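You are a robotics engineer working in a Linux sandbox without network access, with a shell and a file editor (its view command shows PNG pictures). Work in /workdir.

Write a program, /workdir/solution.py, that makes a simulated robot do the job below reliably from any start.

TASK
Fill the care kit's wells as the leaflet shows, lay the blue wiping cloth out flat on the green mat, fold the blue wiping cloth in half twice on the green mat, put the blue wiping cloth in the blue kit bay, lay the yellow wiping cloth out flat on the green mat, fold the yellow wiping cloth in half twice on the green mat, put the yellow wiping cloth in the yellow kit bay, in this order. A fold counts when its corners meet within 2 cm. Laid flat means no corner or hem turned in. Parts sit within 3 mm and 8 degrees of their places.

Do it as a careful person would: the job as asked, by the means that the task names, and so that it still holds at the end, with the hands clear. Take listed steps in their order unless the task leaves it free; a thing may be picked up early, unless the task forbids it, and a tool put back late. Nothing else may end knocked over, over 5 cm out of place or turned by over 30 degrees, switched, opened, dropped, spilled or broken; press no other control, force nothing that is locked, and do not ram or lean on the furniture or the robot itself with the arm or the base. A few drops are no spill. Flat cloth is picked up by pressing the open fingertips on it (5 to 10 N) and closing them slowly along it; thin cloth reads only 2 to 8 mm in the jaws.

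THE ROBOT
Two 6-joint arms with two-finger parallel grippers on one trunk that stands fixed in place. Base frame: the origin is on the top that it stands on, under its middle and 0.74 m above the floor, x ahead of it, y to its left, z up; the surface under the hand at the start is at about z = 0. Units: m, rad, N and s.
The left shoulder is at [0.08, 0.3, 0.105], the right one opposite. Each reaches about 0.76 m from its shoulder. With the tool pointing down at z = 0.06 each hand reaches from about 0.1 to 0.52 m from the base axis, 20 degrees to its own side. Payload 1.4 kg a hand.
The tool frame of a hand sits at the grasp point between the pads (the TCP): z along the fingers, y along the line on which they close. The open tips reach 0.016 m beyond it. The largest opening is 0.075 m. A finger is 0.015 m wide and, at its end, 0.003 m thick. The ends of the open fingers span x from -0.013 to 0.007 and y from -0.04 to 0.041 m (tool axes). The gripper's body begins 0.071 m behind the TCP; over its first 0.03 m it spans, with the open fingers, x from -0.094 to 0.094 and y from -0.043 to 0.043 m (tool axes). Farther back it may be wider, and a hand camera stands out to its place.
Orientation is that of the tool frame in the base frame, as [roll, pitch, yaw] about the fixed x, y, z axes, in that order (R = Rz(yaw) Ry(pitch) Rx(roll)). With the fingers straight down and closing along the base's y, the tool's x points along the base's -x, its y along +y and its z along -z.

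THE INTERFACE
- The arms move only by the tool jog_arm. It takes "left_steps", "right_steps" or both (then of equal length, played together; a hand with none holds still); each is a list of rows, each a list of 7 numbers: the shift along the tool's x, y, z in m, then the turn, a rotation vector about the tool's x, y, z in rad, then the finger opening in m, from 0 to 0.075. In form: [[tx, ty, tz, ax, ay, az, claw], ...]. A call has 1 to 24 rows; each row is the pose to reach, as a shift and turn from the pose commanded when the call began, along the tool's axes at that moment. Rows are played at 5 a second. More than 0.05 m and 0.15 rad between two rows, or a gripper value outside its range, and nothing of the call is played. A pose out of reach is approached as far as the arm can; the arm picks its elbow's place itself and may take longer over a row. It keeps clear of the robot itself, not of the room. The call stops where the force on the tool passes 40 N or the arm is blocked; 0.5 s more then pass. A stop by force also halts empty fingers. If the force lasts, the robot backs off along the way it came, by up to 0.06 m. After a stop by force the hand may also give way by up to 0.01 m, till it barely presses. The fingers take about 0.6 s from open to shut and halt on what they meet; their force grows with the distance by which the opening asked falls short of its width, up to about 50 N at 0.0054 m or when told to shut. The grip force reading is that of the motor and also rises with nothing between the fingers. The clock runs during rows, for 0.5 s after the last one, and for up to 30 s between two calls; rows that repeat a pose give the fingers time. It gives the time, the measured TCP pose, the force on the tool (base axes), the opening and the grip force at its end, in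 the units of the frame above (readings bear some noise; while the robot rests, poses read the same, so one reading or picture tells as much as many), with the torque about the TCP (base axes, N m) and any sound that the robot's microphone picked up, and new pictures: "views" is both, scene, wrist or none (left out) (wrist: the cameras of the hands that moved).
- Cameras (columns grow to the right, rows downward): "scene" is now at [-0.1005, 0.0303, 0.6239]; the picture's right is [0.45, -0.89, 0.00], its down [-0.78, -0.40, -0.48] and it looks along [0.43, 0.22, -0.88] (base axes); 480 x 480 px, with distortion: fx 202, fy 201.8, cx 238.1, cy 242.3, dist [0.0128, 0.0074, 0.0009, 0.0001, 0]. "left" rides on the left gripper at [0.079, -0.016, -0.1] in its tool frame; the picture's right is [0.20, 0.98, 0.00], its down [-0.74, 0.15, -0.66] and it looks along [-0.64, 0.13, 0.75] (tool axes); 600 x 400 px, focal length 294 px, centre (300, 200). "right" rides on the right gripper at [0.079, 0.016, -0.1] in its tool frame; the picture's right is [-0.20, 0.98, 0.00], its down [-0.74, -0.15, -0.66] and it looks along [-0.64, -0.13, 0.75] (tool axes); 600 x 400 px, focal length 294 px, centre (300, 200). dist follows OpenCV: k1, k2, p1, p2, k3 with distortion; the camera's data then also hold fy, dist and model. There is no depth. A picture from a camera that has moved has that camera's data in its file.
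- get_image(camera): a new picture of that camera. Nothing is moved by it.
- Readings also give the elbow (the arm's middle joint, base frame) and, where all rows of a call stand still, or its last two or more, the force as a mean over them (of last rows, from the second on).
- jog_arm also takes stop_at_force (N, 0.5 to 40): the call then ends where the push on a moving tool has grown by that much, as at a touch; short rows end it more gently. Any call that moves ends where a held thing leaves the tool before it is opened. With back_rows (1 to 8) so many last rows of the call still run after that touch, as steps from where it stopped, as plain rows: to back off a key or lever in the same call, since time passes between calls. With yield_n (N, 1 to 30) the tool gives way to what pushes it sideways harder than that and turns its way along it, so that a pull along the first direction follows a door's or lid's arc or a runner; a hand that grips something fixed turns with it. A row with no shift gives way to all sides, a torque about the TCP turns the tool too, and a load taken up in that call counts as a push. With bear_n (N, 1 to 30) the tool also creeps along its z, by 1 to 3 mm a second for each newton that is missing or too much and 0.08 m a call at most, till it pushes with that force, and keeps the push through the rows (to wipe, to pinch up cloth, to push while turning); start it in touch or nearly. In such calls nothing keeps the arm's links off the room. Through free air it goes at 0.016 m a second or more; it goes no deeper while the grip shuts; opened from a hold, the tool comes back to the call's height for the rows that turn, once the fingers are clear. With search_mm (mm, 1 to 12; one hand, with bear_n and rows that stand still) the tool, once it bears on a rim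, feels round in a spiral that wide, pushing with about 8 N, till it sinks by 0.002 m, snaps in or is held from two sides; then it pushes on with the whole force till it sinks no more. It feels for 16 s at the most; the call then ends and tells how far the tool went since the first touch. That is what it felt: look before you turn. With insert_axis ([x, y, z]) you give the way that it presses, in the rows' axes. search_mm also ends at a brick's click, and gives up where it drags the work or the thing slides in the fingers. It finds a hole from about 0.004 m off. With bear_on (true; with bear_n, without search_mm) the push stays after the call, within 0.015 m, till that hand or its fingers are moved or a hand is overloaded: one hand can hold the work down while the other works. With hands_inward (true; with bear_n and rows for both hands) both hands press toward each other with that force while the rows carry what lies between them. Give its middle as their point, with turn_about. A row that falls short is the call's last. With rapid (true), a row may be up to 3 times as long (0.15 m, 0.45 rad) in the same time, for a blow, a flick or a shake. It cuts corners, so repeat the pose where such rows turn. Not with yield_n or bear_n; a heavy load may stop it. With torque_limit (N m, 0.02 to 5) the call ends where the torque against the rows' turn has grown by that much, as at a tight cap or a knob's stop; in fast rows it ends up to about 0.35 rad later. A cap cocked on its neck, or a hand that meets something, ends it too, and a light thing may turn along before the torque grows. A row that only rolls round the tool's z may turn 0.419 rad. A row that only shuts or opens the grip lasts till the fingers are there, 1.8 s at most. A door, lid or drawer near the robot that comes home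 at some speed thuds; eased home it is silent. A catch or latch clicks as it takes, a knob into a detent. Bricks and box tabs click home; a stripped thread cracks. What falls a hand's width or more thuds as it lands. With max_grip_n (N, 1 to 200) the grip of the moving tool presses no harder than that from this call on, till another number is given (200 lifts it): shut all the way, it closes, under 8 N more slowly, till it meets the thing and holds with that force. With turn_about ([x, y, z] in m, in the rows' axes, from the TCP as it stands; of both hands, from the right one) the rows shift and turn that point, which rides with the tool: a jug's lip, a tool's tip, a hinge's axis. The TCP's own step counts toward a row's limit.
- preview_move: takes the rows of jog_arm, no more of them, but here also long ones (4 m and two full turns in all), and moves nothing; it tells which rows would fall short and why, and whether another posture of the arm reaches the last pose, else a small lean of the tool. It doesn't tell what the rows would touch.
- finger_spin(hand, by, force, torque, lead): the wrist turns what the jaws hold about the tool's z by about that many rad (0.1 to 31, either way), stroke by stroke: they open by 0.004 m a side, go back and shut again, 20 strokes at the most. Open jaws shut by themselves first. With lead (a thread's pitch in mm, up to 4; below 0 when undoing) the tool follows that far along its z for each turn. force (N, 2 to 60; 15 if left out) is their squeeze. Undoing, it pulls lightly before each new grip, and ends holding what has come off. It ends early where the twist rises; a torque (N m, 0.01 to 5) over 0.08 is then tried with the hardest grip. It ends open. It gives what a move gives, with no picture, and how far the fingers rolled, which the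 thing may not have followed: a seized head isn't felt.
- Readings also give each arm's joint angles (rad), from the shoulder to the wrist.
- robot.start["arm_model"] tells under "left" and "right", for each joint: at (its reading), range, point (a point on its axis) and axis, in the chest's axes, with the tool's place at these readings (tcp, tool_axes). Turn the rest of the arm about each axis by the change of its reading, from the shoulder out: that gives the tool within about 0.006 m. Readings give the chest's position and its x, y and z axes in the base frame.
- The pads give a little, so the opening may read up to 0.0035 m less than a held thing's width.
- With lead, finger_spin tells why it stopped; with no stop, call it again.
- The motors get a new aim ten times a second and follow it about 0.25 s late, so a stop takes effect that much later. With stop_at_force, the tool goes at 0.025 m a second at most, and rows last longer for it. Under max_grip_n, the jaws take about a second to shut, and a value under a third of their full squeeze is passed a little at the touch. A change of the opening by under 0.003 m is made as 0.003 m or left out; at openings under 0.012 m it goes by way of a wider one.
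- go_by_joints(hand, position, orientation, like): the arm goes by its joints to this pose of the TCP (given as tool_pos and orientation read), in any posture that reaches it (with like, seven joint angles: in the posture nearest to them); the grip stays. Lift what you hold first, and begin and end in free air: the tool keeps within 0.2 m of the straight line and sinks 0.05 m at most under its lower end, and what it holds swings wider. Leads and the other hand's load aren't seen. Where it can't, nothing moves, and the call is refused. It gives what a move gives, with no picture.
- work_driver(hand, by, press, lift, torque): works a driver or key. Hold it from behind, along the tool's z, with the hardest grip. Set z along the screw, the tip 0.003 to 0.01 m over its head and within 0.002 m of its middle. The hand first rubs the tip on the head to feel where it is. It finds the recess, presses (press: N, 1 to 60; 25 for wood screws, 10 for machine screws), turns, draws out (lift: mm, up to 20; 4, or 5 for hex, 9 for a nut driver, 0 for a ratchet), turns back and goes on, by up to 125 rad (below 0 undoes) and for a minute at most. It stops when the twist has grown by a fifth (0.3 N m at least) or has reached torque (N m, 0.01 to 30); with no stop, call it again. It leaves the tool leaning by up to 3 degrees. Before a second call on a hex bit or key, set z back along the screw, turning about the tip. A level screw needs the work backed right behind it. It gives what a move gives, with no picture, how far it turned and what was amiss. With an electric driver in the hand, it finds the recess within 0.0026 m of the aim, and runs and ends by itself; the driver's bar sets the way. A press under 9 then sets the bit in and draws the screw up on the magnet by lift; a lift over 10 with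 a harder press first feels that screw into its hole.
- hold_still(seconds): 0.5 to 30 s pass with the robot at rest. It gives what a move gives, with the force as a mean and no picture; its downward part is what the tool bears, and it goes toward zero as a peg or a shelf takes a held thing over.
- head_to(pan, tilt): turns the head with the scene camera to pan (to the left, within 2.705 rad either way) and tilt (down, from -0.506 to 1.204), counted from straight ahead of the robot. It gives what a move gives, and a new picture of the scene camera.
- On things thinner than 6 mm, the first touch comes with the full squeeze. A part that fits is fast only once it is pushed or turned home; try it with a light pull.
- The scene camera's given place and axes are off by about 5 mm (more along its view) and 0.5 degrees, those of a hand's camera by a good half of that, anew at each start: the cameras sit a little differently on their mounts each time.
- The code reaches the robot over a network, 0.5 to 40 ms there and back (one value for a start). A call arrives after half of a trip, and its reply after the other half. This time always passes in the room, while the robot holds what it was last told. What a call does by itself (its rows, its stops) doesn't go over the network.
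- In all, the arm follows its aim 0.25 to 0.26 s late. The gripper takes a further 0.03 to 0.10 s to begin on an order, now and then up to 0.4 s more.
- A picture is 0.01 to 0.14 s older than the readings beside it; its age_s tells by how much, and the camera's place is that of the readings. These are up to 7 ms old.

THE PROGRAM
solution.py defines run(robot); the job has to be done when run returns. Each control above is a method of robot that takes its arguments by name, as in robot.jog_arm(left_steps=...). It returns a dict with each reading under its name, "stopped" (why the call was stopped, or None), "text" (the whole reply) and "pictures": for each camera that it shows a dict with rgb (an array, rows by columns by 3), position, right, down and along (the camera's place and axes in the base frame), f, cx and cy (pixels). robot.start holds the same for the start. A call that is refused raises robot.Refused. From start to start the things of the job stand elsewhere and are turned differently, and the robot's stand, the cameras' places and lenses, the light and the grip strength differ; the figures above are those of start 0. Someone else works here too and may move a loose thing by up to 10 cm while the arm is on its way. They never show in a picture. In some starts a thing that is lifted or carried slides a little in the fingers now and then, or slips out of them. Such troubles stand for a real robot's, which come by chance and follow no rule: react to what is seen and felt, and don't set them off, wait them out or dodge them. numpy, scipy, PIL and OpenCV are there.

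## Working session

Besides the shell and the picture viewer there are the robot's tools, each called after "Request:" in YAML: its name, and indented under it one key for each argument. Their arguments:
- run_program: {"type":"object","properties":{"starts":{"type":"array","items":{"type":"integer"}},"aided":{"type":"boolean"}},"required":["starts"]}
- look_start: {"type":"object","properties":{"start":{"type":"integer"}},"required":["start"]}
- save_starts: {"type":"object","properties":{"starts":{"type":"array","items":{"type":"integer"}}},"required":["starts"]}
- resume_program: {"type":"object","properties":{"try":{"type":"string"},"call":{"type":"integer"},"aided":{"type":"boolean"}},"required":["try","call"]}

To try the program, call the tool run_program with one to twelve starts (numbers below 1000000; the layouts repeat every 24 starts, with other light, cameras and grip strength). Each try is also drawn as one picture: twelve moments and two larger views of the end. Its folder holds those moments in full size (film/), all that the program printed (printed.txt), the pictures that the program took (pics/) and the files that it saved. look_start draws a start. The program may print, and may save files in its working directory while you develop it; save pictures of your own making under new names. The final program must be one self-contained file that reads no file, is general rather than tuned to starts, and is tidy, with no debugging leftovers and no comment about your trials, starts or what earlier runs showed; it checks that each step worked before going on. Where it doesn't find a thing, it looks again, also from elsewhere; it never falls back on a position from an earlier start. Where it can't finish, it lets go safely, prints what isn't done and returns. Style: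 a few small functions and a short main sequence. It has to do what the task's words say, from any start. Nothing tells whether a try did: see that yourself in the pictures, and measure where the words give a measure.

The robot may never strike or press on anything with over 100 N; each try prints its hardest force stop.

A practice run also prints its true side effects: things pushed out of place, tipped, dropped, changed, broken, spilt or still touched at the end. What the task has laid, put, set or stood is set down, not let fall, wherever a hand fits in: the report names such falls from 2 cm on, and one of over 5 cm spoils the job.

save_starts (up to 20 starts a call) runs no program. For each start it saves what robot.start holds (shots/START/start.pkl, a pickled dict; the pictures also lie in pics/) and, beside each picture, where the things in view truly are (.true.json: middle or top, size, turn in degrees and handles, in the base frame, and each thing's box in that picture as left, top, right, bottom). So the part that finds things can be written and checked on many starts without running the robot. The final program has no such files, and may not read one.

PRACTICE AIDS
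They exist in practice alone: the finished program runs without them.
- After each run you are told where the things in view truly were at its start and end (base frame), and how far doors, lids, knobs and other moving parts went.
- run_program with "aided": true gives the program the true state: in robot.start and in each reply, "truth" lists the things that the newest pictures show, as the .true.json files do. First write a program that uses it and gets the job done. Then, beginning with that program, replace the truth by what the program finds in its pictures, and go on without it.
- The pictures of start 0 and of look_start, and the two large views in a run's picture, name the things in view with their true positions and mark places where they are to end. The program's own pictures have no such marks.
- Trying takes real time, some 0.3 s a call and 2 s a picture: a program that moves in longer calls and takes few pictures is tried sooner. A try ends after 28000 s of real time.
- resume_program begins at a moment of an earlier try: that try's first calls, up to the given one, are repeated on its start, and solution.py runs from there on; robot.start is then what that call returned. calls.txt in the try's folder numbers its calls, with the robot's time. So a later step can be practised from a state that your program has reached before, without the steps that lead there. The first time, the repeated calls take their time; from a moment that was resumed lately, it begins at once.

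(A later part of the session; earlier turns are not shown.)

```bash
cd /workdir; cat src/parts.py
```

```text
# ---------------------------------------------------------------- seeing the parts

STANDING_SPREAD = np.array([0.01, 0.01, 0.0003, 0.002, 0.002])
GRIPPED_SPREAD = np.array([0.002, 0.002, 0.0004, 0.012, 0.012, 0.004])
HELD_SPREAD = np.array([0.0006, 0.0005, 0.002, 0.006, 0.03, 0.02])
LIKE_ENOUGH = 0.6
# Where the camera is and where it looks to find the parts, in the mat's frame.
SURVEY = (((0, .16), (0, .02)), ((-.03, -.1), (-.03, .02)), ((.02, .02), (.13, 0)), ((-.05, -.1), (0, -.17)), ((0, .25), (0, .3)))


def band_sides(part, band, count):
    """A band as a prism: its corners at height zero, and the outward direction of the side after each."""
    if part.round:
        angles = np.arange(count) * 2 * np.pi / count
        return ahead(angles) * band[2], ahead(angles + np.pi / count)
    corners = np.array([(1, -1, 0), (1, 1, 0), (-1, 1, 0), (-1, -1, 0)]) * [*band[2:4], 0]
    points = np.linspace(corners, np.roll(corners, -1, 0), count // 4, endpoint=False, axis=1)
    return points.reshape(-1, 3), np.repeat(ahead(np.arange(4) * np.pi / 2), count // 4, 0)


def likeness(view, part, poses):
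    """How well the picture's colours match the part at each of these poses; 1 at best."""
    eyes = apply(np.linalg.inv(poses), view.eye)[:, None]
    matched, total, spill = 0, 0, 0
    for band in part.bands:
        ring, outward = band_sides(part, band, 12)
        ring = (ring + np.roll(ring, -1, 0)) / 2
        points = np.vstack([ring + UP * z for z in np.linspace(*band[:2], 7)[1::2]])
        normals = np.tile(outward, (3, 1)) * (band[1] - band[0]) * (band[2] + band[3]) / 3
        for end, sign in ((part.bands[0], -1), (part.bands[-1], 1)):
            if band is end:
                points = np.vstack([points, 0.8 * ring + UP * band[sign > 0]])
                normals = np.vstack([normals, np.tile(sign * UP * band[2] * band[3], (12, 1))])
        labels = view.label_at(view.project(apply(poses, points)))
        weights = (unit(eyes - points) * normals).sum(-1).clip(0) * (0.5 if band[4] == WHITE else 1)
        matched += (weights * np.where(labels == HIDDEN, 0.4, labels == band[4])).sum(1)
        total += weights.sum(1)
        if band[4] != WHITE:
            sideways = unit(np.cross(eyes, UP))
            beside = sideways * ((sideways * ring).sum(-1).max(1)[:, None, None] + 0.007)
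            around = np.hstack([side * beside + UP * z for side in (-1, 1) for z in np.linspace(*band[:2], 3)])
            labels = view.label_at(view.project(apply(poses, around)))
            spill = np.maximum(spill, (labels == band[4]).mean(1))
    return matched / total - 0.6 * spill


def part_edges(part, eye):
    """The part's outline and colour borders as seen from `eye`: points, tangents, outward directions, colours."""
    edges = []
    for index, band in enumerate(part.bands):
        corners, outward = band_sides(part, band, 48 if part.round else 24)
        middles, along = (corners + np.roll(corners, -1, 0)) / 2, np.cross(UP, outward)
        facing = ((eye - middles) * outward).sum(1) > 0
        found = [(point + UP * band[0], way, -UP) for point, way in zip(middles[facing], along[facing])]
        if band is part.bands[-1]:
            found += [(point + UP * band[1], way, UP) for point, way in zip(middles[~facing], along[~facing])]
        found += [(corner + UP * z, UP, unit(corner)) for corner in corners[facing != np.roll(facing, 1)]
                  for z in np.arange(band[0] + 0.002, band[1] - 0.001, 0.0025)]
        points, tangents, directions = np.reshape(found, (-1, 3, 3)).swapaxes(0, 1)
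        seen = np.ones(len(points), bool)
        for above in part.bands[index + 1:]:
            for z in np.linspace(*above[:2], 3):
                cut = (points + (eye - points) * (z - points[:, 2:]) / (eye[2] - points[:, 2:]))[:, :2] / above[2:4]
                seen &= (norm(cut) if part.round else np.abs(cut).max(1)) > 0.99
        edges.append((points[seen], tangents[seen], directions[seen], np.full(seen.sum(), band[4])))
    return [np.concatenate(values) for values in zip(*edges)]


def seek_edges(view, part, pose, reach):
    """The part's edge points, which of them the view shows within `reach` pixels, and where."""
    points, tangents, outward, colours = part_edges(part, apply(np.linalg.inv(pose), view.eye))
    return points, *view.edges(apply(pose, points), tangents @ pose[:3, :3].T, outward @ pose[:3, :3].T, colours, reach)


def edge_share(view, part, pose):
    return seek_edges(view, part, pose, 1)[1].mean()


def fit_part(view, part, pose, pivot, spread):
    """Fits the part's edges, letting it shift and turn in the frame `pivot` by about `spread`."""
    twist, inside = np.zeros(6), np.linalg.inv(pivot) @ pose
    for reach in (8, 5, 3, 2):
        twists = twist + 1e-6 * np.eye(7, 6, -1)
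        poses = pivot @ frame(twists[:, :3], twists[:, 3:]) @ inside
        points, found, pixels, normals = seek_edges(view, part, poses[0], reach)
        misses = ((view.project(apply(poses, points[found])) - pixels) * normals).sum(-1)
        twist += robust_step((misses[1:] - misses[0]).T / 1e-6, misses[0], np.diag(spread ** -2.0), twist, reach)[0]
    return pivot @ frame(twist[:3], twist[3:]) @ inside


def floor_height(rig, points):
    """The height of the table, the mat or the tray under these points."""
    on_mat = np.abs(apply(np.linalg.inv(rig.mat), points)[..., :2]).max(-1) < MAT_HALF
    x, y, _ = np.moveaxis(apply(np.linalg.inv(rig.tray), points), -1, 0)
    on_tray = (x > TRAY_BOX[0]) & (x < TRAY_BOX[1]) & (y > TRAY_BOX[2]) & (y < TRAY_BOX[3])
    in_bay = (np.abs(np.abs(x) - BAY_X[BLUE]) < BAY_HALF) & (np.abs(y) < BAY_HALF)
    return np.select([in_bay, on_tray, on_mat], [TRAY_FLOOR, TRAY_TOP, MAT_TOP], 0.0)


def floor_grid(rig, centre, reach):
    """Places within `reach` of the pose `centre` where a part can rest."""
    steps = np.arange(-reach, reach, 0.004)
    spots = apply(centre, np.stack(np.meshgrid(steps, steps, [0.0]), -1).reshape(-1, 3))
    spots[:, 2] = floor_height(rig, spots)
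    return spots[(spots[:, 2] < TRAY_TOP) & (norm(spots - rig.left.base) > 0.075)]


def spot_standing(rig, view, part, centre, reach, turned=True):
    """The likeness and the pose of the part where it best fits the view, within `reach` of the pose `centre`."""
    feet, key = floor_grid(rig, centre, reach), next(band for band in part.bands if band[4] != WHITE)
    front = feet + UP * np.mean(key[:2]) + key[3] * unit((view.eye - feet) * [1, 1, 0])
    feet = feet[view.label_at(view.project(front)) == key[4]]
    if not len(feet):
        return 0, None
    turns = heading(centre[:, 0]) + np.radians(np.arange(0, 180, 6) if turned and not part.round else [0])
    poses = frame(feet, turns[:, None, None] * UP).reshape(-1, 4, 4)
    pose = poses[(likeness(view, part, poses) + 0.15 * (poses[:, 2, 3] == MAT_TOP)).argmax()]
    fit = fit_part(view, part, pose, pose, np.r_[STANDING_SPREAD, 0.2 if turned else 0.005])
    return likeness(view, part, fit[None])[0] - 0.1 * (pose[2, 3] != MAT_TOP), fit


def lid_first(view, part, pose):
    """The pose of a square case that lies flat, turned so that the dark seam of its lid is where it belongs."""
    middle = apply(pose, part.bands[-1][1] / 2 * UP)
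    poses = frame(middle, np.arange(4)[:, None] * np.pi / 2 * UP) @ frame(-middle) @ pose
    across = apply(poses, np.outer(part.bands[0][1] + np.linspace(-0.007, 0.007, 15), UP)) + UP * part.bands[0][3]
    light = np.exp(view.light_at(view.project(across)))
    return poses[(ndimage.grey_closing(light, (1, 7)) - light)[:, 2:-2].max(1).argmax()]


def spot_fallen(rig, part, place):
    """The part's pose if views from three sides show that it lies on its side rather than stands at `place`, or None."""
    eyes = place[:3, 3] + 0.25 * UP + 0.09 * ahead(heading(place[:3, 3] - rig.left.base) + np.radians([100, 180, 260]))
    views = [rig.look_from(rig.left, eye, place[:3, 3]) for eye in eyes]
    spots, key = floor_grid(rig, place, 0.07), next(band for band in part.bands if band[4] != WHITE)
    stands = [spot_standing(rig, view, part, place, 0.07)[1] for view in views]
    poses = [np.array([place, *(pose for pose in stands if pose is not None)])]
    for side in range(1 if part.round else 2):
        lying = frame((-np.mean(key[:2]), 0, key[2 + side]), (0, np.pi / 2, 0)) @ level(0, 0, side * np.pi / 2)
        seen = sum(view.label_at(view.project(spots + UP * key[2 + side])) == key[4] for view in views)
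        poses.append(frame(spots[seen > 0], np.radians(np.arange(0, 360, 8))[:, None, None] * UP).reshape(-1, 4, 4) @ lying)
    poses = np.concatenate(poses)
    pose = poses[sum(likeness(view, part, poses) for view in views).argmax()]
    if pose[2, 2] > 0.5:
        return None
    return lid_first(views[1], part, pose) if part.bands[-1][4] == PURPLE else pose


def rise(rig, arm):
    """Draws the hand up and, where it is stretched far out, back."""
    out = (arm.aim[:3, 3] - arm.base) * [1, 1, 0]
    shift = UP * max(0, 0.17 - arm.aim[2, 3]) - unit(out) * max(0, norm(out) - 0.46)
    rig.move({arm: [frame(shift) @ arm.aim]}, 0.04, speed=0.2)


def survey(rig, wanted):
    """Looks over the mat, from one side after the other; gives the poses of those wanted parts that it sees.

    The first one must be among them, even if it hardly looks like itself."""
    best = {part: (0.3 if part is wanted[0] else LIKE_ENOUGH, None) for part in wanted}
    for eye, target in SURVEY:
        view = rig.look_from(rig.left, apply(rig.mat, (*eye, 0.36)), apply(rig.mat, (*target, 0)))
        for part in wanted:
            best[part] = max(best[part], spot_standing(rig, view, part, rig.mat, MAT_HALF + 0.09), key=lambda seen: seen[0])
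        if min(score for score, _ in best.values()) > 0.78:
            break
    if best[wanted[0]][1] is None:
        raise Trouble("it is not to be seen")
    return {part: pose for part, (_, pose) in best.items() if pose is not None}


# ---------------------------------------------------------------- filling the wells

ROOM_TO_SLIDE = 0.011


def hand_points(width):
    """Points on the fingers, the gripper's plate and the camera, in the tool's frame."""
    fingers = []
    for side in (-1, 1):
        tip, root, _ = finger_corners(width, side).reshape(3, 2, 2, 3)
        fingers.append(np.linspace(*np.linspace(tip, root, 9, axis=1), 6).reshape(-1, 3))
    plate = list(itertools.product(np.linspace(-0.094, 0.01, 7), np.linspace(-0.05, 0.05, 7), [-0.071]))
    camera = list(itertools.product((0.06, 0.08, 0.1), np.linspace(-0.036, 0.036, 5), (-0.08, -0.1, -0.12)))
    return np.vstack([*fingers, plate, camera])


def clearance(poses, points, others):
    """The least distance, for each pose, between these points and the parts in `others`."""
    least = np.full(len(poses), 0.1)
    for part, place in others.items():
        if place is not None:
            local = apply(np.linalg.inv(place) @ poses, points)
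            half, height = np.max(part.bands, 0)[2:4], part.bands[-1][1]
            aside = norm(local[..., :2]) - half[0] if part.round else (np.abs(local[..., :2]) - half).max(-1)
            least = np.minimum(least, np.maximum(aside, np.abs(local[..., 2] - height / 2) - height / 2).min(1))
    return least


def grip_width(part, hold):
    """The part's width between the jaws, given its pose in the tool's frame."""
    half = np.max(part.bands, 0)[2:4]
    return 2 * (half[0] if part.round else np.abs(hold[1, :2]) @ half)


def well_pose(rig, part):
    return rig.tray @ level(part.well_x, WELL_ROW, np.pi / 2, TRAY_FLOOR)


def rate_holds(rig, part, place, yaws, tilt, gap, others):
    """The best hand pose on the part at `place` among these yaws, with its merit (below zero: not usable)."""
    arm, tip = rig.left, apply(place, UP * part.grip_z)
    poses = hand_pose(tip, yaws, tilt)
    hold = np.linalg.inv(poses[0]) @ place
    room = np.minimum(arm.room(poses), arm.room(raised(poses, 0.042)))
    free = clearance(poses, hand_points(min(grip_width(part, hold) + gap, OPEN)), others)
    sight = clearance(poses, np.linspace(arm.mount[:3, 3], hold[:3, 3]), others)
    twist = np.abs(wrap(yaws - heading(tip - arm.base)))
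    merit = 2.4 + 40 * free.clip(max=0.012) + 10 * sight.clip(max=0.02) - 0.1 * twist
    merit += room.clip(max=0.3) + 8 * room.clip(max=0.075)
    merit[(room < 0.03) | (free < 0.001)] = -9
    return poses[merit.argmax()], merit.max()


def plan_carry(rig, part, place, goal, others):
    """The hand's poses to take the part at `place` and to set it at `goal`, or None."""
    plans = []
    for tilt in np.radians(np.arange(0, 45, 2)):
        ends = [rate_holds(rig, part, end, np.radians(np.arange(-130, 140, 10)) if part.round
                           else heading(end[None, :, 0]) + across, tilt, gap, others)
                for across in ([0] if part.round else [0, -np.pi / 2, np.pi])
                for end, gap in ((place, 0.022), (goal, 0.006))]
        plans += [(take[1] + put[1] - 2 * tilt ** 2, take[0], put[0]) for take, put in zip(ends[::2], ends[1::2])]
    merit, take, put = max(plans, key=lambda plan: plan[0])
    return (take, put) if merit > 0 else None


def travel(rig, pose, others, load=np.zeros((0, 3)), grip=None):
    """Lifts the left hand as far as needed to clear the parts, swings it over the table and lowers it to the pose."""
    arm = rig.left
    points = np.vstack([hand_points(OPEN if grip else arm.width), load])
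    for height in np.arange(0.04, 0.26, 0.01):
        ends = [arm.leaned(raised(end, max(0, height - tip_of(end)[2]))) for end in (arm.aim, pose)]
        way = arm.true_pose(np.linspace(*arm.solve(np.array(ends)), 40))
        way[:, 0, 3] = way[:, 0, 3].clip(max=max(*way[[0, -1], 0, 3], rig.mat[0, 3] + 0.07))
        if apply(way, points)[..., 2].min() > TRAY_TOP + 0.008 and clearance(way, points, others).min() > 0.012:
            break
    rig.move({arm: [ends[0], *way[4::5], pose]}, speed=0.15 if grip else 0.1, grips={arm: grip or arm.grip}, rest=2)


def take_part(rig, part, pose, place, others):
    """Grips the standing part; gives its pose in the tool's frame."""
    arm, width = rig.left, grip_width(part, np.linalg.inv(pose) @ place)
    above = raised(pose, part.bands[-1][1] - part.grip_z + 0.012)
    travel(rig, above, {**others, part: place}, grip=min(width + 0.022, OPEN))
    score, seen = spot_standing(rig, rig.look(arm), part, place, 0.012, turned=False)
    if score < LIKE_ENOUGH or norm((seen - place)[:3, 3]) > 0.012:
        raise Trouble("it is no longer where it was seen")
    turn = 0 if part.round else wrap(heading(seen[:, 0]) - heading(place[:, 0]), np.pi)
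    pose = frame(seen[:3, 3], UP * turn) @ frame(-place[:3, 3]) @ pose
    rig.move({arm: [raised(pose, 0.025), pose]}, speed=0.08)
    rig.settle(arm)
    rig.set_grip(arm, [width + 0.012, width + 0.006, width + 0.002, 0, 0])
    if abs(arm.width - width) > 0.007:
        raise Trouble(f"the jaws closed to {arm.width} m")
    view = rig.look(arm)
    tool = tool_in(view, arm)
    place = level(*seen[:2, 3], heading(place[:, 0]), place[2, 3])
    place = place @ level(0, 0, wrap(heading(tool[:, 1]) - heading(place[:, 0]), np.pi / 2))
    place = frame(tool[:3, 1] * (tool[:3, 1] @ (tool[:3, 3] - apply(place, UP * part.grip_z)))) @ place
    return np.linalg.inv(tool) @ fit_part(view, part, place, place, GRIPPED_SPREAD)


def tool_in(view, arm):
    """The tool's pose as the registered view of its camera gives it."""
    return view.pose @ np.linalg.inv(arm.camera(arm.errors)) @ arm.pose


def holds_part(arm):
    return arm.grip == 0 and arm.width > 0.015


def spot_held(view, arm, part, hold):
    """The part's pose in the tool's frame: `hold`, unless the view shows that it has slid."""
    if not holds_part(arm):
        raise Trouble("it has slipped out of the fingers")
    tool = tool_in(view, arm)
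    starts = [raised(tool, -drop) @ frame(turn=(0, pitch, 0)) @ hold
              for drop in np.arange(0, part.bands[-1][1] - part.grip_z, 0.005) for pitch in (0, -0.15, 0.15)]
    fits = np.array([fit_part(view, part, start, tool, HELD_SPREAD) for start in starts])
    scores = [edge_share(view, part, fit) for fit in fits] + likeness(view, part, fits)
    fit = fits[scores.argmax() if scores.max() > scores[0] + 0.17 else 0]
    ends = view.project(apply(np.array([fit, tool @ hold]), [0 * UP, part.bands[-1][1] * UP]))
    return hold if norm(ends[0] - ends[1]).max() < 4 else np.linalg.inv(tool) @ fit


def hand_for(part, goal, hold, like):
    """The tool's pose that brings the held part to `goal`, turned as near to the pose `like` as its shape allows."""
    spin = heading((like @ hold)[:, 0]) - heading(goal[:, 0])
    return goal @ level(0, 0, spin if part.round else spin - wrap(spin, np.pi)) @ np.linalg.inv(hold)


def let_go(rig, part):
    """Opens the jaws and lifts them clear. A part that they hold in the air is first lowered on to what is under it."""
    arm, tip = rig.left, tip_of(rig.left.pose)
    drop = tip[2] - part.bands[-1][1] - floor_height(rig, tip)
    if holds_part(arm) and drop > 0:
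        with contextlib.suppress(Trouble):
            rig.move({arm: [raised(arm.aim, -drop - 0.02)]}, speed=0.04)
    rig.follow({arm: np.linspace(arm.command, arm.q, 4)})
    rig.set_grip(arm, [arm.width + 0.008] * 2)
    rig.move({arm: [raised(arm.aim, by) for by in (0.03, part.bands[-1][1] - part.grip_z + 0.018)]}, speed=0.07)


def plan_standing_up(rig, part, place, others):
    """The hand's poses to take the fallen part at a slant and stand it on the mat, or else to lay it where that can be done."""
    arm, points, middle = rig.left, hand_points(OPEN), part.grip_z * UP
    grips = hand_pose(middle, *np.radians(np.mgrid[0:360:90, -90:91:5].reshape(2, -1))) @ frame(0.008 * UP)
    grips = grips[(np.abs((place @ grips)[:, 2, 1]) < 0.1) & ((place @ grips)[:, 2, 2] < -0.5)]
    x, y, turn = np.mgrid[-0.08:0.13:0.05, -0.12:0.13:0.06, 0:2 * np.pi:np.pi / 6].reshape(3, -1)
    standing = rig.mat @ frame(np.c_[x, y, np.full_like(x, MAT_TOP)], np.outer(turn, UP))
    standing = standing[clearance(standing, [middle], others) > 0.06]
    lying = standing @ frame(-apply(place, middle) * [1, 1, 0] - floor_height(rig, place[:3, 3]) * UP) @ place

    def merit(poses):
        floor = (apply(poses, points)[..., 2] - floor_height(rig, apply(poses, points))).min(1)
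        room = np.min([arm.room(poses), arm.room(raised(poses, 0.04)), 50 * floor, 10 * clearance(poses, points, others)], 0)
        return np.where(room > 0.03, room.clip(max=0.2) - poses[:, 2, 2], -9)

    handy = np.max([merit(lying @ grip) for grip in grips[np.abs(grips[:, 2, 2] + 0.7) < 0.03]], 0).clip(max=0)
    for goals, bonus in ((standing, 0), (lying, handy)):
        merits = merit(place @ grips)[:, None] + [merit(goals @ grip) for grip in grips] + bonus
        if (merits > 0).any():
            grip, goal = np.unravel_index(merits.argmax(), merits.shape)
            return place @ grips[grip], goals[goal] @ grips[grip]
    raise Trouble("there is no room to stand it up")


def stand_up(rig, part, place, others):
    arm, (take, put) = rig.left, plan_standing_up(rig, part, place, others)
    rings = np.vstack([band_sides(part, band, 12)[0] + z * UP for band in part.bands for z in band[:2]])
    travel(rig, raised(take, 0.04), others, grip=OPEN)
    rig.move({arm: [take]}, speed=0.06)
    rig.set_grip(arm, [0.06, 0.05, 0.04, 0, 0])
    travel(rig, raised(put, 0.03), others, apply(np.linalg.inv(take) @ place, rings))
    rig.move({arm: [raised(put, -0.003)]}, speed=0.03)
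    let_go(rig, part)


def insert(rig, part, hold, twist):
    """Lines the held part up over its well, feels round for the opening and sets it down; tells whether it is in."""
    arm, depth = rig.left, TRAY_TOP - TRAY_FLOOR
    pose = hand_for(part, well_pose(rig, part) @ level(0, 0, twist), hold, arm.pose)

    def sunk():
        return TRAY_TOP - (arm.pose @ hold)[2, 3]

    rig.move({arm: [raised(pose, depth + 0.003)]}, speed=0.04)
    rig.settle(arm)
    for aside in (0 * UP, *0.0025 * ahead(np.arange(6) * np.pi / 3)):
        rig.move({arm: frame(aside + np.outer((depth + 0.005, depth - 0.01), UP)) @ pose}, speed=0.03, trimmed=True)
        if sunk() > 0.0045:
            rig.move({arm: [raised(arm.pose, sunk() - depth - 0.003)]}, speed=0.03)
        if sunk() > 0.0105:
            break
    if sunk() > 0.0055 and holds_part(arm):
        return True
    rig.move({arm: [raised(pose, depth + 0.015)]}, speed=0.04, rest=1)
    return False


def stow_part(rig, part, place, others):
    """Brings one part to its well, or else to a handier place on the mat; tells whether it is in the well."""
    arm, well = rig.left, well_pose(rig, part)
    if not part.round:
        view = rig.look_from(arm, apply(place, 0.24 * UP), place[:3, 3])
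        place = fit_part(view, part, place, place, np.r_[STANDING_SPREAD, 0.2])
    for goal in (well, *(rig.mat @ level(x, y, 1.1, MAT_TOP) for y in (0.1, 0.03, -0.04) for x in (0.03, 0.1, -0.04))):
        if plan := plan_carry(rig, part, place, goal, others):
            break
    else:
        raise Trouble("there is no room to grip it")
    hold = take_part(rig, part, plan[0], place, others)
    foot = apply(hold, band_sides(part, part.bands[0], 12)[0] - ROOM_TO_SLIDE * UP)
    travel(rig, raised(hand_for(part, goal, hold, plan[1]), 0.028 + ROOM_TO_SLIDE), others, foot)
    if goal is well:
        for twist in (0, 0.04, -0.04):
            hold = spot_held(rig.look(arm), arm, part, hold)
            if insert(rig, part, hold, twist):
                let_go(rig, part)
                return True
        goal = place
        travel(rig, raised(hand_for(part, goal, hold, plan[0]), 0.028 + ROOM_TO_SLIDE), others, foot)
    hold = spot_held(rig.look(arm), arm, part, hold)
    rig.move({arm: [raised(hand_for(part, goal, hold, arm.pose), -0.002)]}, speed=0.04)
    let_go(rig, part)
    return False


def fill_well(rig, part):
    """Puts the part in its well, after those before it. After a mishap it is sought anew, and stood up if it has fallen."""
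    stowed, mishap = {other: well_pose(rig, other) for other in PARTS[:PARTS.index(part)]}, False
    for attempt in range(8):
        try:
            rise(rig, rig.left)
            if attempt:
                find_tray_again(rig)
            places = survey(rig, PARTS[len(stowed):])
            others = {**stowed, **{other: place for other, place in places.items() if other is not part}}
            if mishap and (fallen := spot_fallen(rig, part, places[part])) is not None:
                stand_up(rig, part, fallen, others)
            elif stow_part(rig, part, places[part], others):
                return
        except Trouble as trouble:
            print(f"Seeking the {part.name} again: {trouble}.")
            let_go(rig, part)
            mishap = True
    raise Trouble("it would not go in")
```

```bash
cd /workdir; sed -n 305,328p src/core.py; cat dev/dry.py; cat dev/m_dry2.py; cat dev/build.sh
```

```text
    def light_at(self, pixels):
        return ndimage.map_coordinates(np.log1p(self.rgb.mean(2)), np.moveaxis(pixels, -1, 0)[::-1], order=1)

    def edges(self, points, tangents, outward, colours, reach):
        """Seeks each model point's edge within `reach` pixels. SHADE stands for an edge that is darker inside.

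        Gives which edges were found, their pixels and their normals."""
        pixels = self.project(points)
        normals = unit((self.project(points + 1e-4 * tangents) - pixels) @ [[0, 1], [-1, 0]])
        normals *= np.sign(((self.project(points + 1e-4 * outward) - pixels) * normals).sum(1))[:, None]
        offsets = np.arange(-np.ceil(reach) - 3, np.ceil(reach) + 3.1, 0.5)
        track = (pixels[:, None] + normals[:, None] * offsets[:, None]).astype(np.float32)
        rgb, labels = cv2.remap(self.rgb, track, None, cv2.INTER_LINEAR), self.label_at(track)
        change, inner, outer, own = rgb[:, 7:-5] - rgb[:, 5:-7], labels[:, :-12], labels[:, 12:], colours[:, None]
        strength = np.where(own == SHADE, change.mean(2), np.abs(change) @ [0.3, 0.5, 0.2])
        beside = np.where(own == GREEN, outer < YELLOW, (outer != own) | (own == DEEP_GREEN))
        fits = np.where(own == SHADE, np.maximum(inner, outer) <= WHITE, (inner == own) & beside)
        fits &= (np.minimum(inner, outer) != HIDDEN) & (strength >= ndimage.maximum_filter1d(strength, 3).clip(4))
        best = np.where(fits, strength, 0)[:, 1:-1].argmax(1) + 1
        every = np.arange(len(points))
        before, peak, after = (strength[every, best + k] for k in (-1, 0, 1))
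        offset = offsets[best + 6] + 0.25 * (before - after) / np.minimum(before - 2 * peak + after, -1e-6)
        found = fits[every, best]
"""dry run of solution.py on a mock robot (perfect tracking, grey pictures). args: run whose last truth is used"""
import sys,os,pickle,numpy as np
sys.path.insert(0,'/workdir'); os.makedirs('/tmp/'+os.environ.get('N','025')+'_start'+os.environ.get('K','1'),exist_ok=True); os.chdir('/tmp/'+os.environ.get('N','025')+'_start'+os.environ.get('K','1')); open('log.txt','w')
import solution as S
start=pickle.load(open('/workdir/shots/1/start.pkl','rb'))
views=pickle.load(open(f'/workdir/runs/{sys.argv[1] if len(sys.argv)>1 else "010_start1"}/dev.pkl','rb'))['views']
truth=[v['truth'] for v in views if v['truth'] and sum(o['name']=='wiping cloth' for o in v['truth'])==2][-1]
class Refused(Exception): pass
class R:
    start=start; Refused=Refused; t=0
    def reply(s,**k): return dict(time=R.t,stopped=None,text='',truth=truth,**k)
    def head_to(s,**k): return s.reply()
    def hold_still(s,**k): return s.reply()
    def get_image(s,camera):
        p=dict(start['pictures'][camera]); p['rgb']=p['rgb']*0+150; return s.reply(pictures={camera:p})
    def jog_arm(s,**k):
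        out={}
        for a in S._S['rig'].arms:
            q,w=a.q,a.width
            if a.side+'_steps' in k:
                rows=np.array(k[a.side+'_steps']); P=S.frame(rows[:,:3],rows[:,3:6]); st=np.linalg.inv(np.r_[[np.eye(4)],P[:-1]])@P; m=3 if k.get('rapid') else 1
                if S.norm(st[:,:3,3]).max()>.05*m or S.norm(S.turn_of(st)).max()>.15*m: raise Refused('row too long')
                q=a.inverse(a.chain(a.command)[-1]@a.tool@P[-1]); w=max(rows[-1,6],.003); n=len(rows)
            out.update({a.side+'_joint angles':np.insert(q,2,0),a.side+'_gripper_width':w,a.side+'_ft_force':[0]*3,a.side+'_ft_torque':[0]*3,a.side+'_tool_pos':[0]*3})
        R.t+=n/5+.5
        return s.reply(**out)
os.environ['DRY']='1'
def rect(x0,x1,y0,y1):
    c=np.array([(x0,y0,.004),(x1,y0,.004),(x1,y1,.004),(x0,y1,.004)])*[.1475,.1475,1]
    return S.apply(S.level(.335,.25)@S.LAID_OUT,np.vstack([np.linspace(a,b,int(S.norm(a-b)/.002),endpoint=False) for a,b in zip(c,np.roll(c,-1,0))]))
RECT=dict(f=rect(-1,1,-1,1),n=rect(-1,0,-1,1),q=rect(-1,0,-1,0),N=rect(0,1,-1,1),Q=rect(0,1,-1,0))
import itertools; O=pickle.load(open("/workdir/tmp/outlines.pkl","rb")); O=itertools.cycle([RECT[k] if k in RECT else O[int(k)][3] for k in os.environ.get("FROM","7").split(",")]); S.sight_cloth=lambda rig,*a,**k:(S.overlook(rig,np.array([.33,.24,0])),next(O))[1]
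_eu=S.even_up
def eu(*a,**k):
    try: return _eu(*a,**k)
    except S.Trouble as t:
        if 'meet' not in str(t): raise
        return a[4]
S.even_up=eu; S.hem_depths=lambda *a:(0.,0.)
S.run(R()); L=open('log.txt').read().split('\n'); print('\n'.join(l[:200] for l in (L[-14:] if any('Traceback' in l for l in L) else L[-40:])))


def run(robot):
    rig = resumed(robot, '010_start1', 163); r = np.random.default_rng(0); out = []
    for colour in (BLUE, YELLOW): stow_cloth(rig, colour)
    for k in range(int(os.environ.get('M', 0))):
        part = PARTS[k % 7]; side = 0 if part.round else r.integers(2); key = part.bands[0]
        place = level(r.uniform(.18, .46), r.uniform(.1, .4), r.uniform(0, 6.28), .002) @ frame((-.02, 0, key[2 + side]), (0, np.pi / 2, 0)) @ level(0, 0, side * np.pi / 2)
        rig.swing({rig.left: rig.viewpoint(rig.left, (.3, .25, .28), (.33, .25, 0))}, {rig.left: OPEN}); t = time.time(); H = []
        for a in np.radians([100, 180, 260]): rig.viewpoint(rig.left, place[:3, 3] + .25 * UP + .09 * ahead(heading(place[:3, 3] - rig.left.base) + a), place[:3, 3])
        old = rig.set_grip; rig.set_grip = lambda arm, w: (H.append(arm.aim), old(arm, w))
        try: stand_up(rig, part, place, {}); res = _show(H[1] @ np.linalg.inv(H[0]) @ place), np.degrees(np.arccos([-H[0][2, 2], -H[1][2, 2]])).round()
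        except Trouble as e: res = e
        rig.set_grip = old; out.append(f'{part.name} {place[:2, 3].round(2)} {res} {time.time() - t:.1f}')
    print('\n'.join(out))
#!/bin/bash
# build.sh [main file] : dev build with logging
cd /workdir; cat src/core.py src/parts.py $(ls src/cloth.py 2>/dev/null) ${1:-src/main.py} dev/log.py dev/log_parts.py dev/log_cloth.py dev/log_main.py $2 > solution.py; python3 -c "import solution"
```

```bash
cd /workdir; cat dev/x_batch.py; cat tmp/v8.py | head -40; cat tmp/w1.py; ls -t tmp | head -30
```

```text
_before('slide_out', lambda rig, p, i, b: print('  SLIDE', _mm(p[:2]), i.round(1), round(b * 1000)))
_before('even_up', lambda rig, c, box, i, lower, **k: print('  LOWER', i, _mm(lower[:2])))
_before('fold_along', lambda rig, box, left, right: print('  LOWERS', _mm(left[:2]), _mm(right[:2])))
_before('lay_by_one', lambda *a: print('  LAYONE'))
_before('check_near_corners', lambda *a: print('  NEARCHECK'))
_after(None, 'room_for_both', lambda o, *a: o or print('  NOROOM'))
exec(open('dev/off.py').read())
def rig_at(run,call):
    d=dev(run); rig=Rig.__new__(Rig); st,doubt,arms=d['states'][call]; rig.state=st.copy(); rig.arms=rig.left,rig.right=Arm.__new__(Arm),Arm.__new__(Arm)
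    for a,(c,g,w),m,sl in zip(rig.arms,arms,d['arms'],(Rig.LEFT,Rig.RIGHT)):
        a.__dict__.update(m); a.errors=rig.state[sl]; a.command,a.goal,a.grip,a.q=c,g,w,g
    return rig
def where(rig):
    clouds=[]
    for arm in rig.arms:
        poses=np.array([arm.aim]); links=arm.chain(arm.goal[None])
        knots = [*(apply(links[joint], arm.points[joint]) for joint in (2, 3)), apply(poses, (-0.044, 0, -0.09))]
        bones = np.linspace(knots[:-1], knots[1:], 8)[..., None, :] + 0.04 * np.vstack([np.eye(3), -np.eye(3)])
        clouds.append(np.hstack([apply(poses, hand_points(OPEN)[::5]), *np.concatenate(bones)])[0])
        print('  ',arm.side,'q',arm.goal.round(2),'joints',[ (apply(links[j],arm.points[j])[0]*1000).round().tolist() for j in (2,3,4,5)],'tip',(tip_of(arm.aim)*1000).round())
    D=norm(clouds[0][:,None]-clouds[1]); i,j=np.unravel_index(D.argmin(),D.shape); n=len(hand_points(OPEN)[::5])
    print('  d',round(D.min()*1000),'hand' if i<n else 'bone',clouds[0][i].round(3),apply(np.linalg.inv(rig.left.aim),clouds[0][i]).round(3),'hand' if j<n else 'bone',clouds[1][j].round(3),apply(np.linalg.inv(rig.right.aim),clouds[1][j]).round(3))
if __name__=='__main__':
  for run,c in (('071_start60',551),('071_start63',978),('071_start60',483),('071_start60',1086),('071_start60',1090),('071_start60',1147),('071_start60',1218),('070_start38',448),('070_start50',551),('071_start60',476)):
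    print(run,c); where(rig_at(run,c))
  r=rig_at('071_start60',551); print(r.left.limits.T, r.left.points-r.left.base, r.left.wrist-r.left.base, r.left.tool)
__name__='x'
exec(open('tmp/v8.py').read())
import re
LAY=(ALOFT,(0.237,0,0.32,0),(-0.05,0,0.04,0.7*CANT),(-0.137,0,0.01,CANT))
for f in sorted(glob.glob('runs/071_start*/log.txt')):
    L=open(f).read().split('\n'); run=f.split('/')[1]; out=[]
    for i,l in enumerate(L):
        if 'SIGHT' in l: a=re.search(r'area (\S+)',l).group(1)
        if 'PINCH' in l and 'right' in l and 'left' in l and 'FOLD1' not in L[i-1]:
            n=int(l[1:].split()[0]); rig=rig_at(run,n+4); P=[m.aim for m in rig.arms]; d=norm(tip_of(P[0])-tip_of(P[1]))
            b=next((re.search(r'area (\S+)',x).group(1) for x in L[i:] if 'SIGHT' in x),'0')
            W=abreast(rig,P,d-.012,*LAY)
            try:
                lift=arms_apart(rig,{m:[p,raised(p,.12),*between(raised(p,.12),W[m][0])] for m,p in zip(rig.arms,P)})
                lay=arms_apart(rig,{m:np.concatenate([between(u,v,3) for u,v in zip(W[m],W[m][1:])]) for m in rig.arms})
            except Trouble as t: lift=lay=-.001
            if min(lift,lay)<.075: out.append(f"{float(a)*100:.0f}>{float(b)*100:.0f}:{d*1e3:.0f}({lift*1e3:.0f},{lay*1e3:.0f})")
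    print(run[9:],*out)
w1.py
e72.py
a.png
v9.py
v8.py
v7.py
v6.py
v5.pkl
v5.py
v4.py
R070.npy
R071.npy
v3.py
v2.py
v1.py
fs.txt
u12.py
final.py
e15.py
u11.py
u5.py
e14.py
u10.py
e13.py
e12.py
u9.py
u8.py
u7.py
u6.py
u4.py
```

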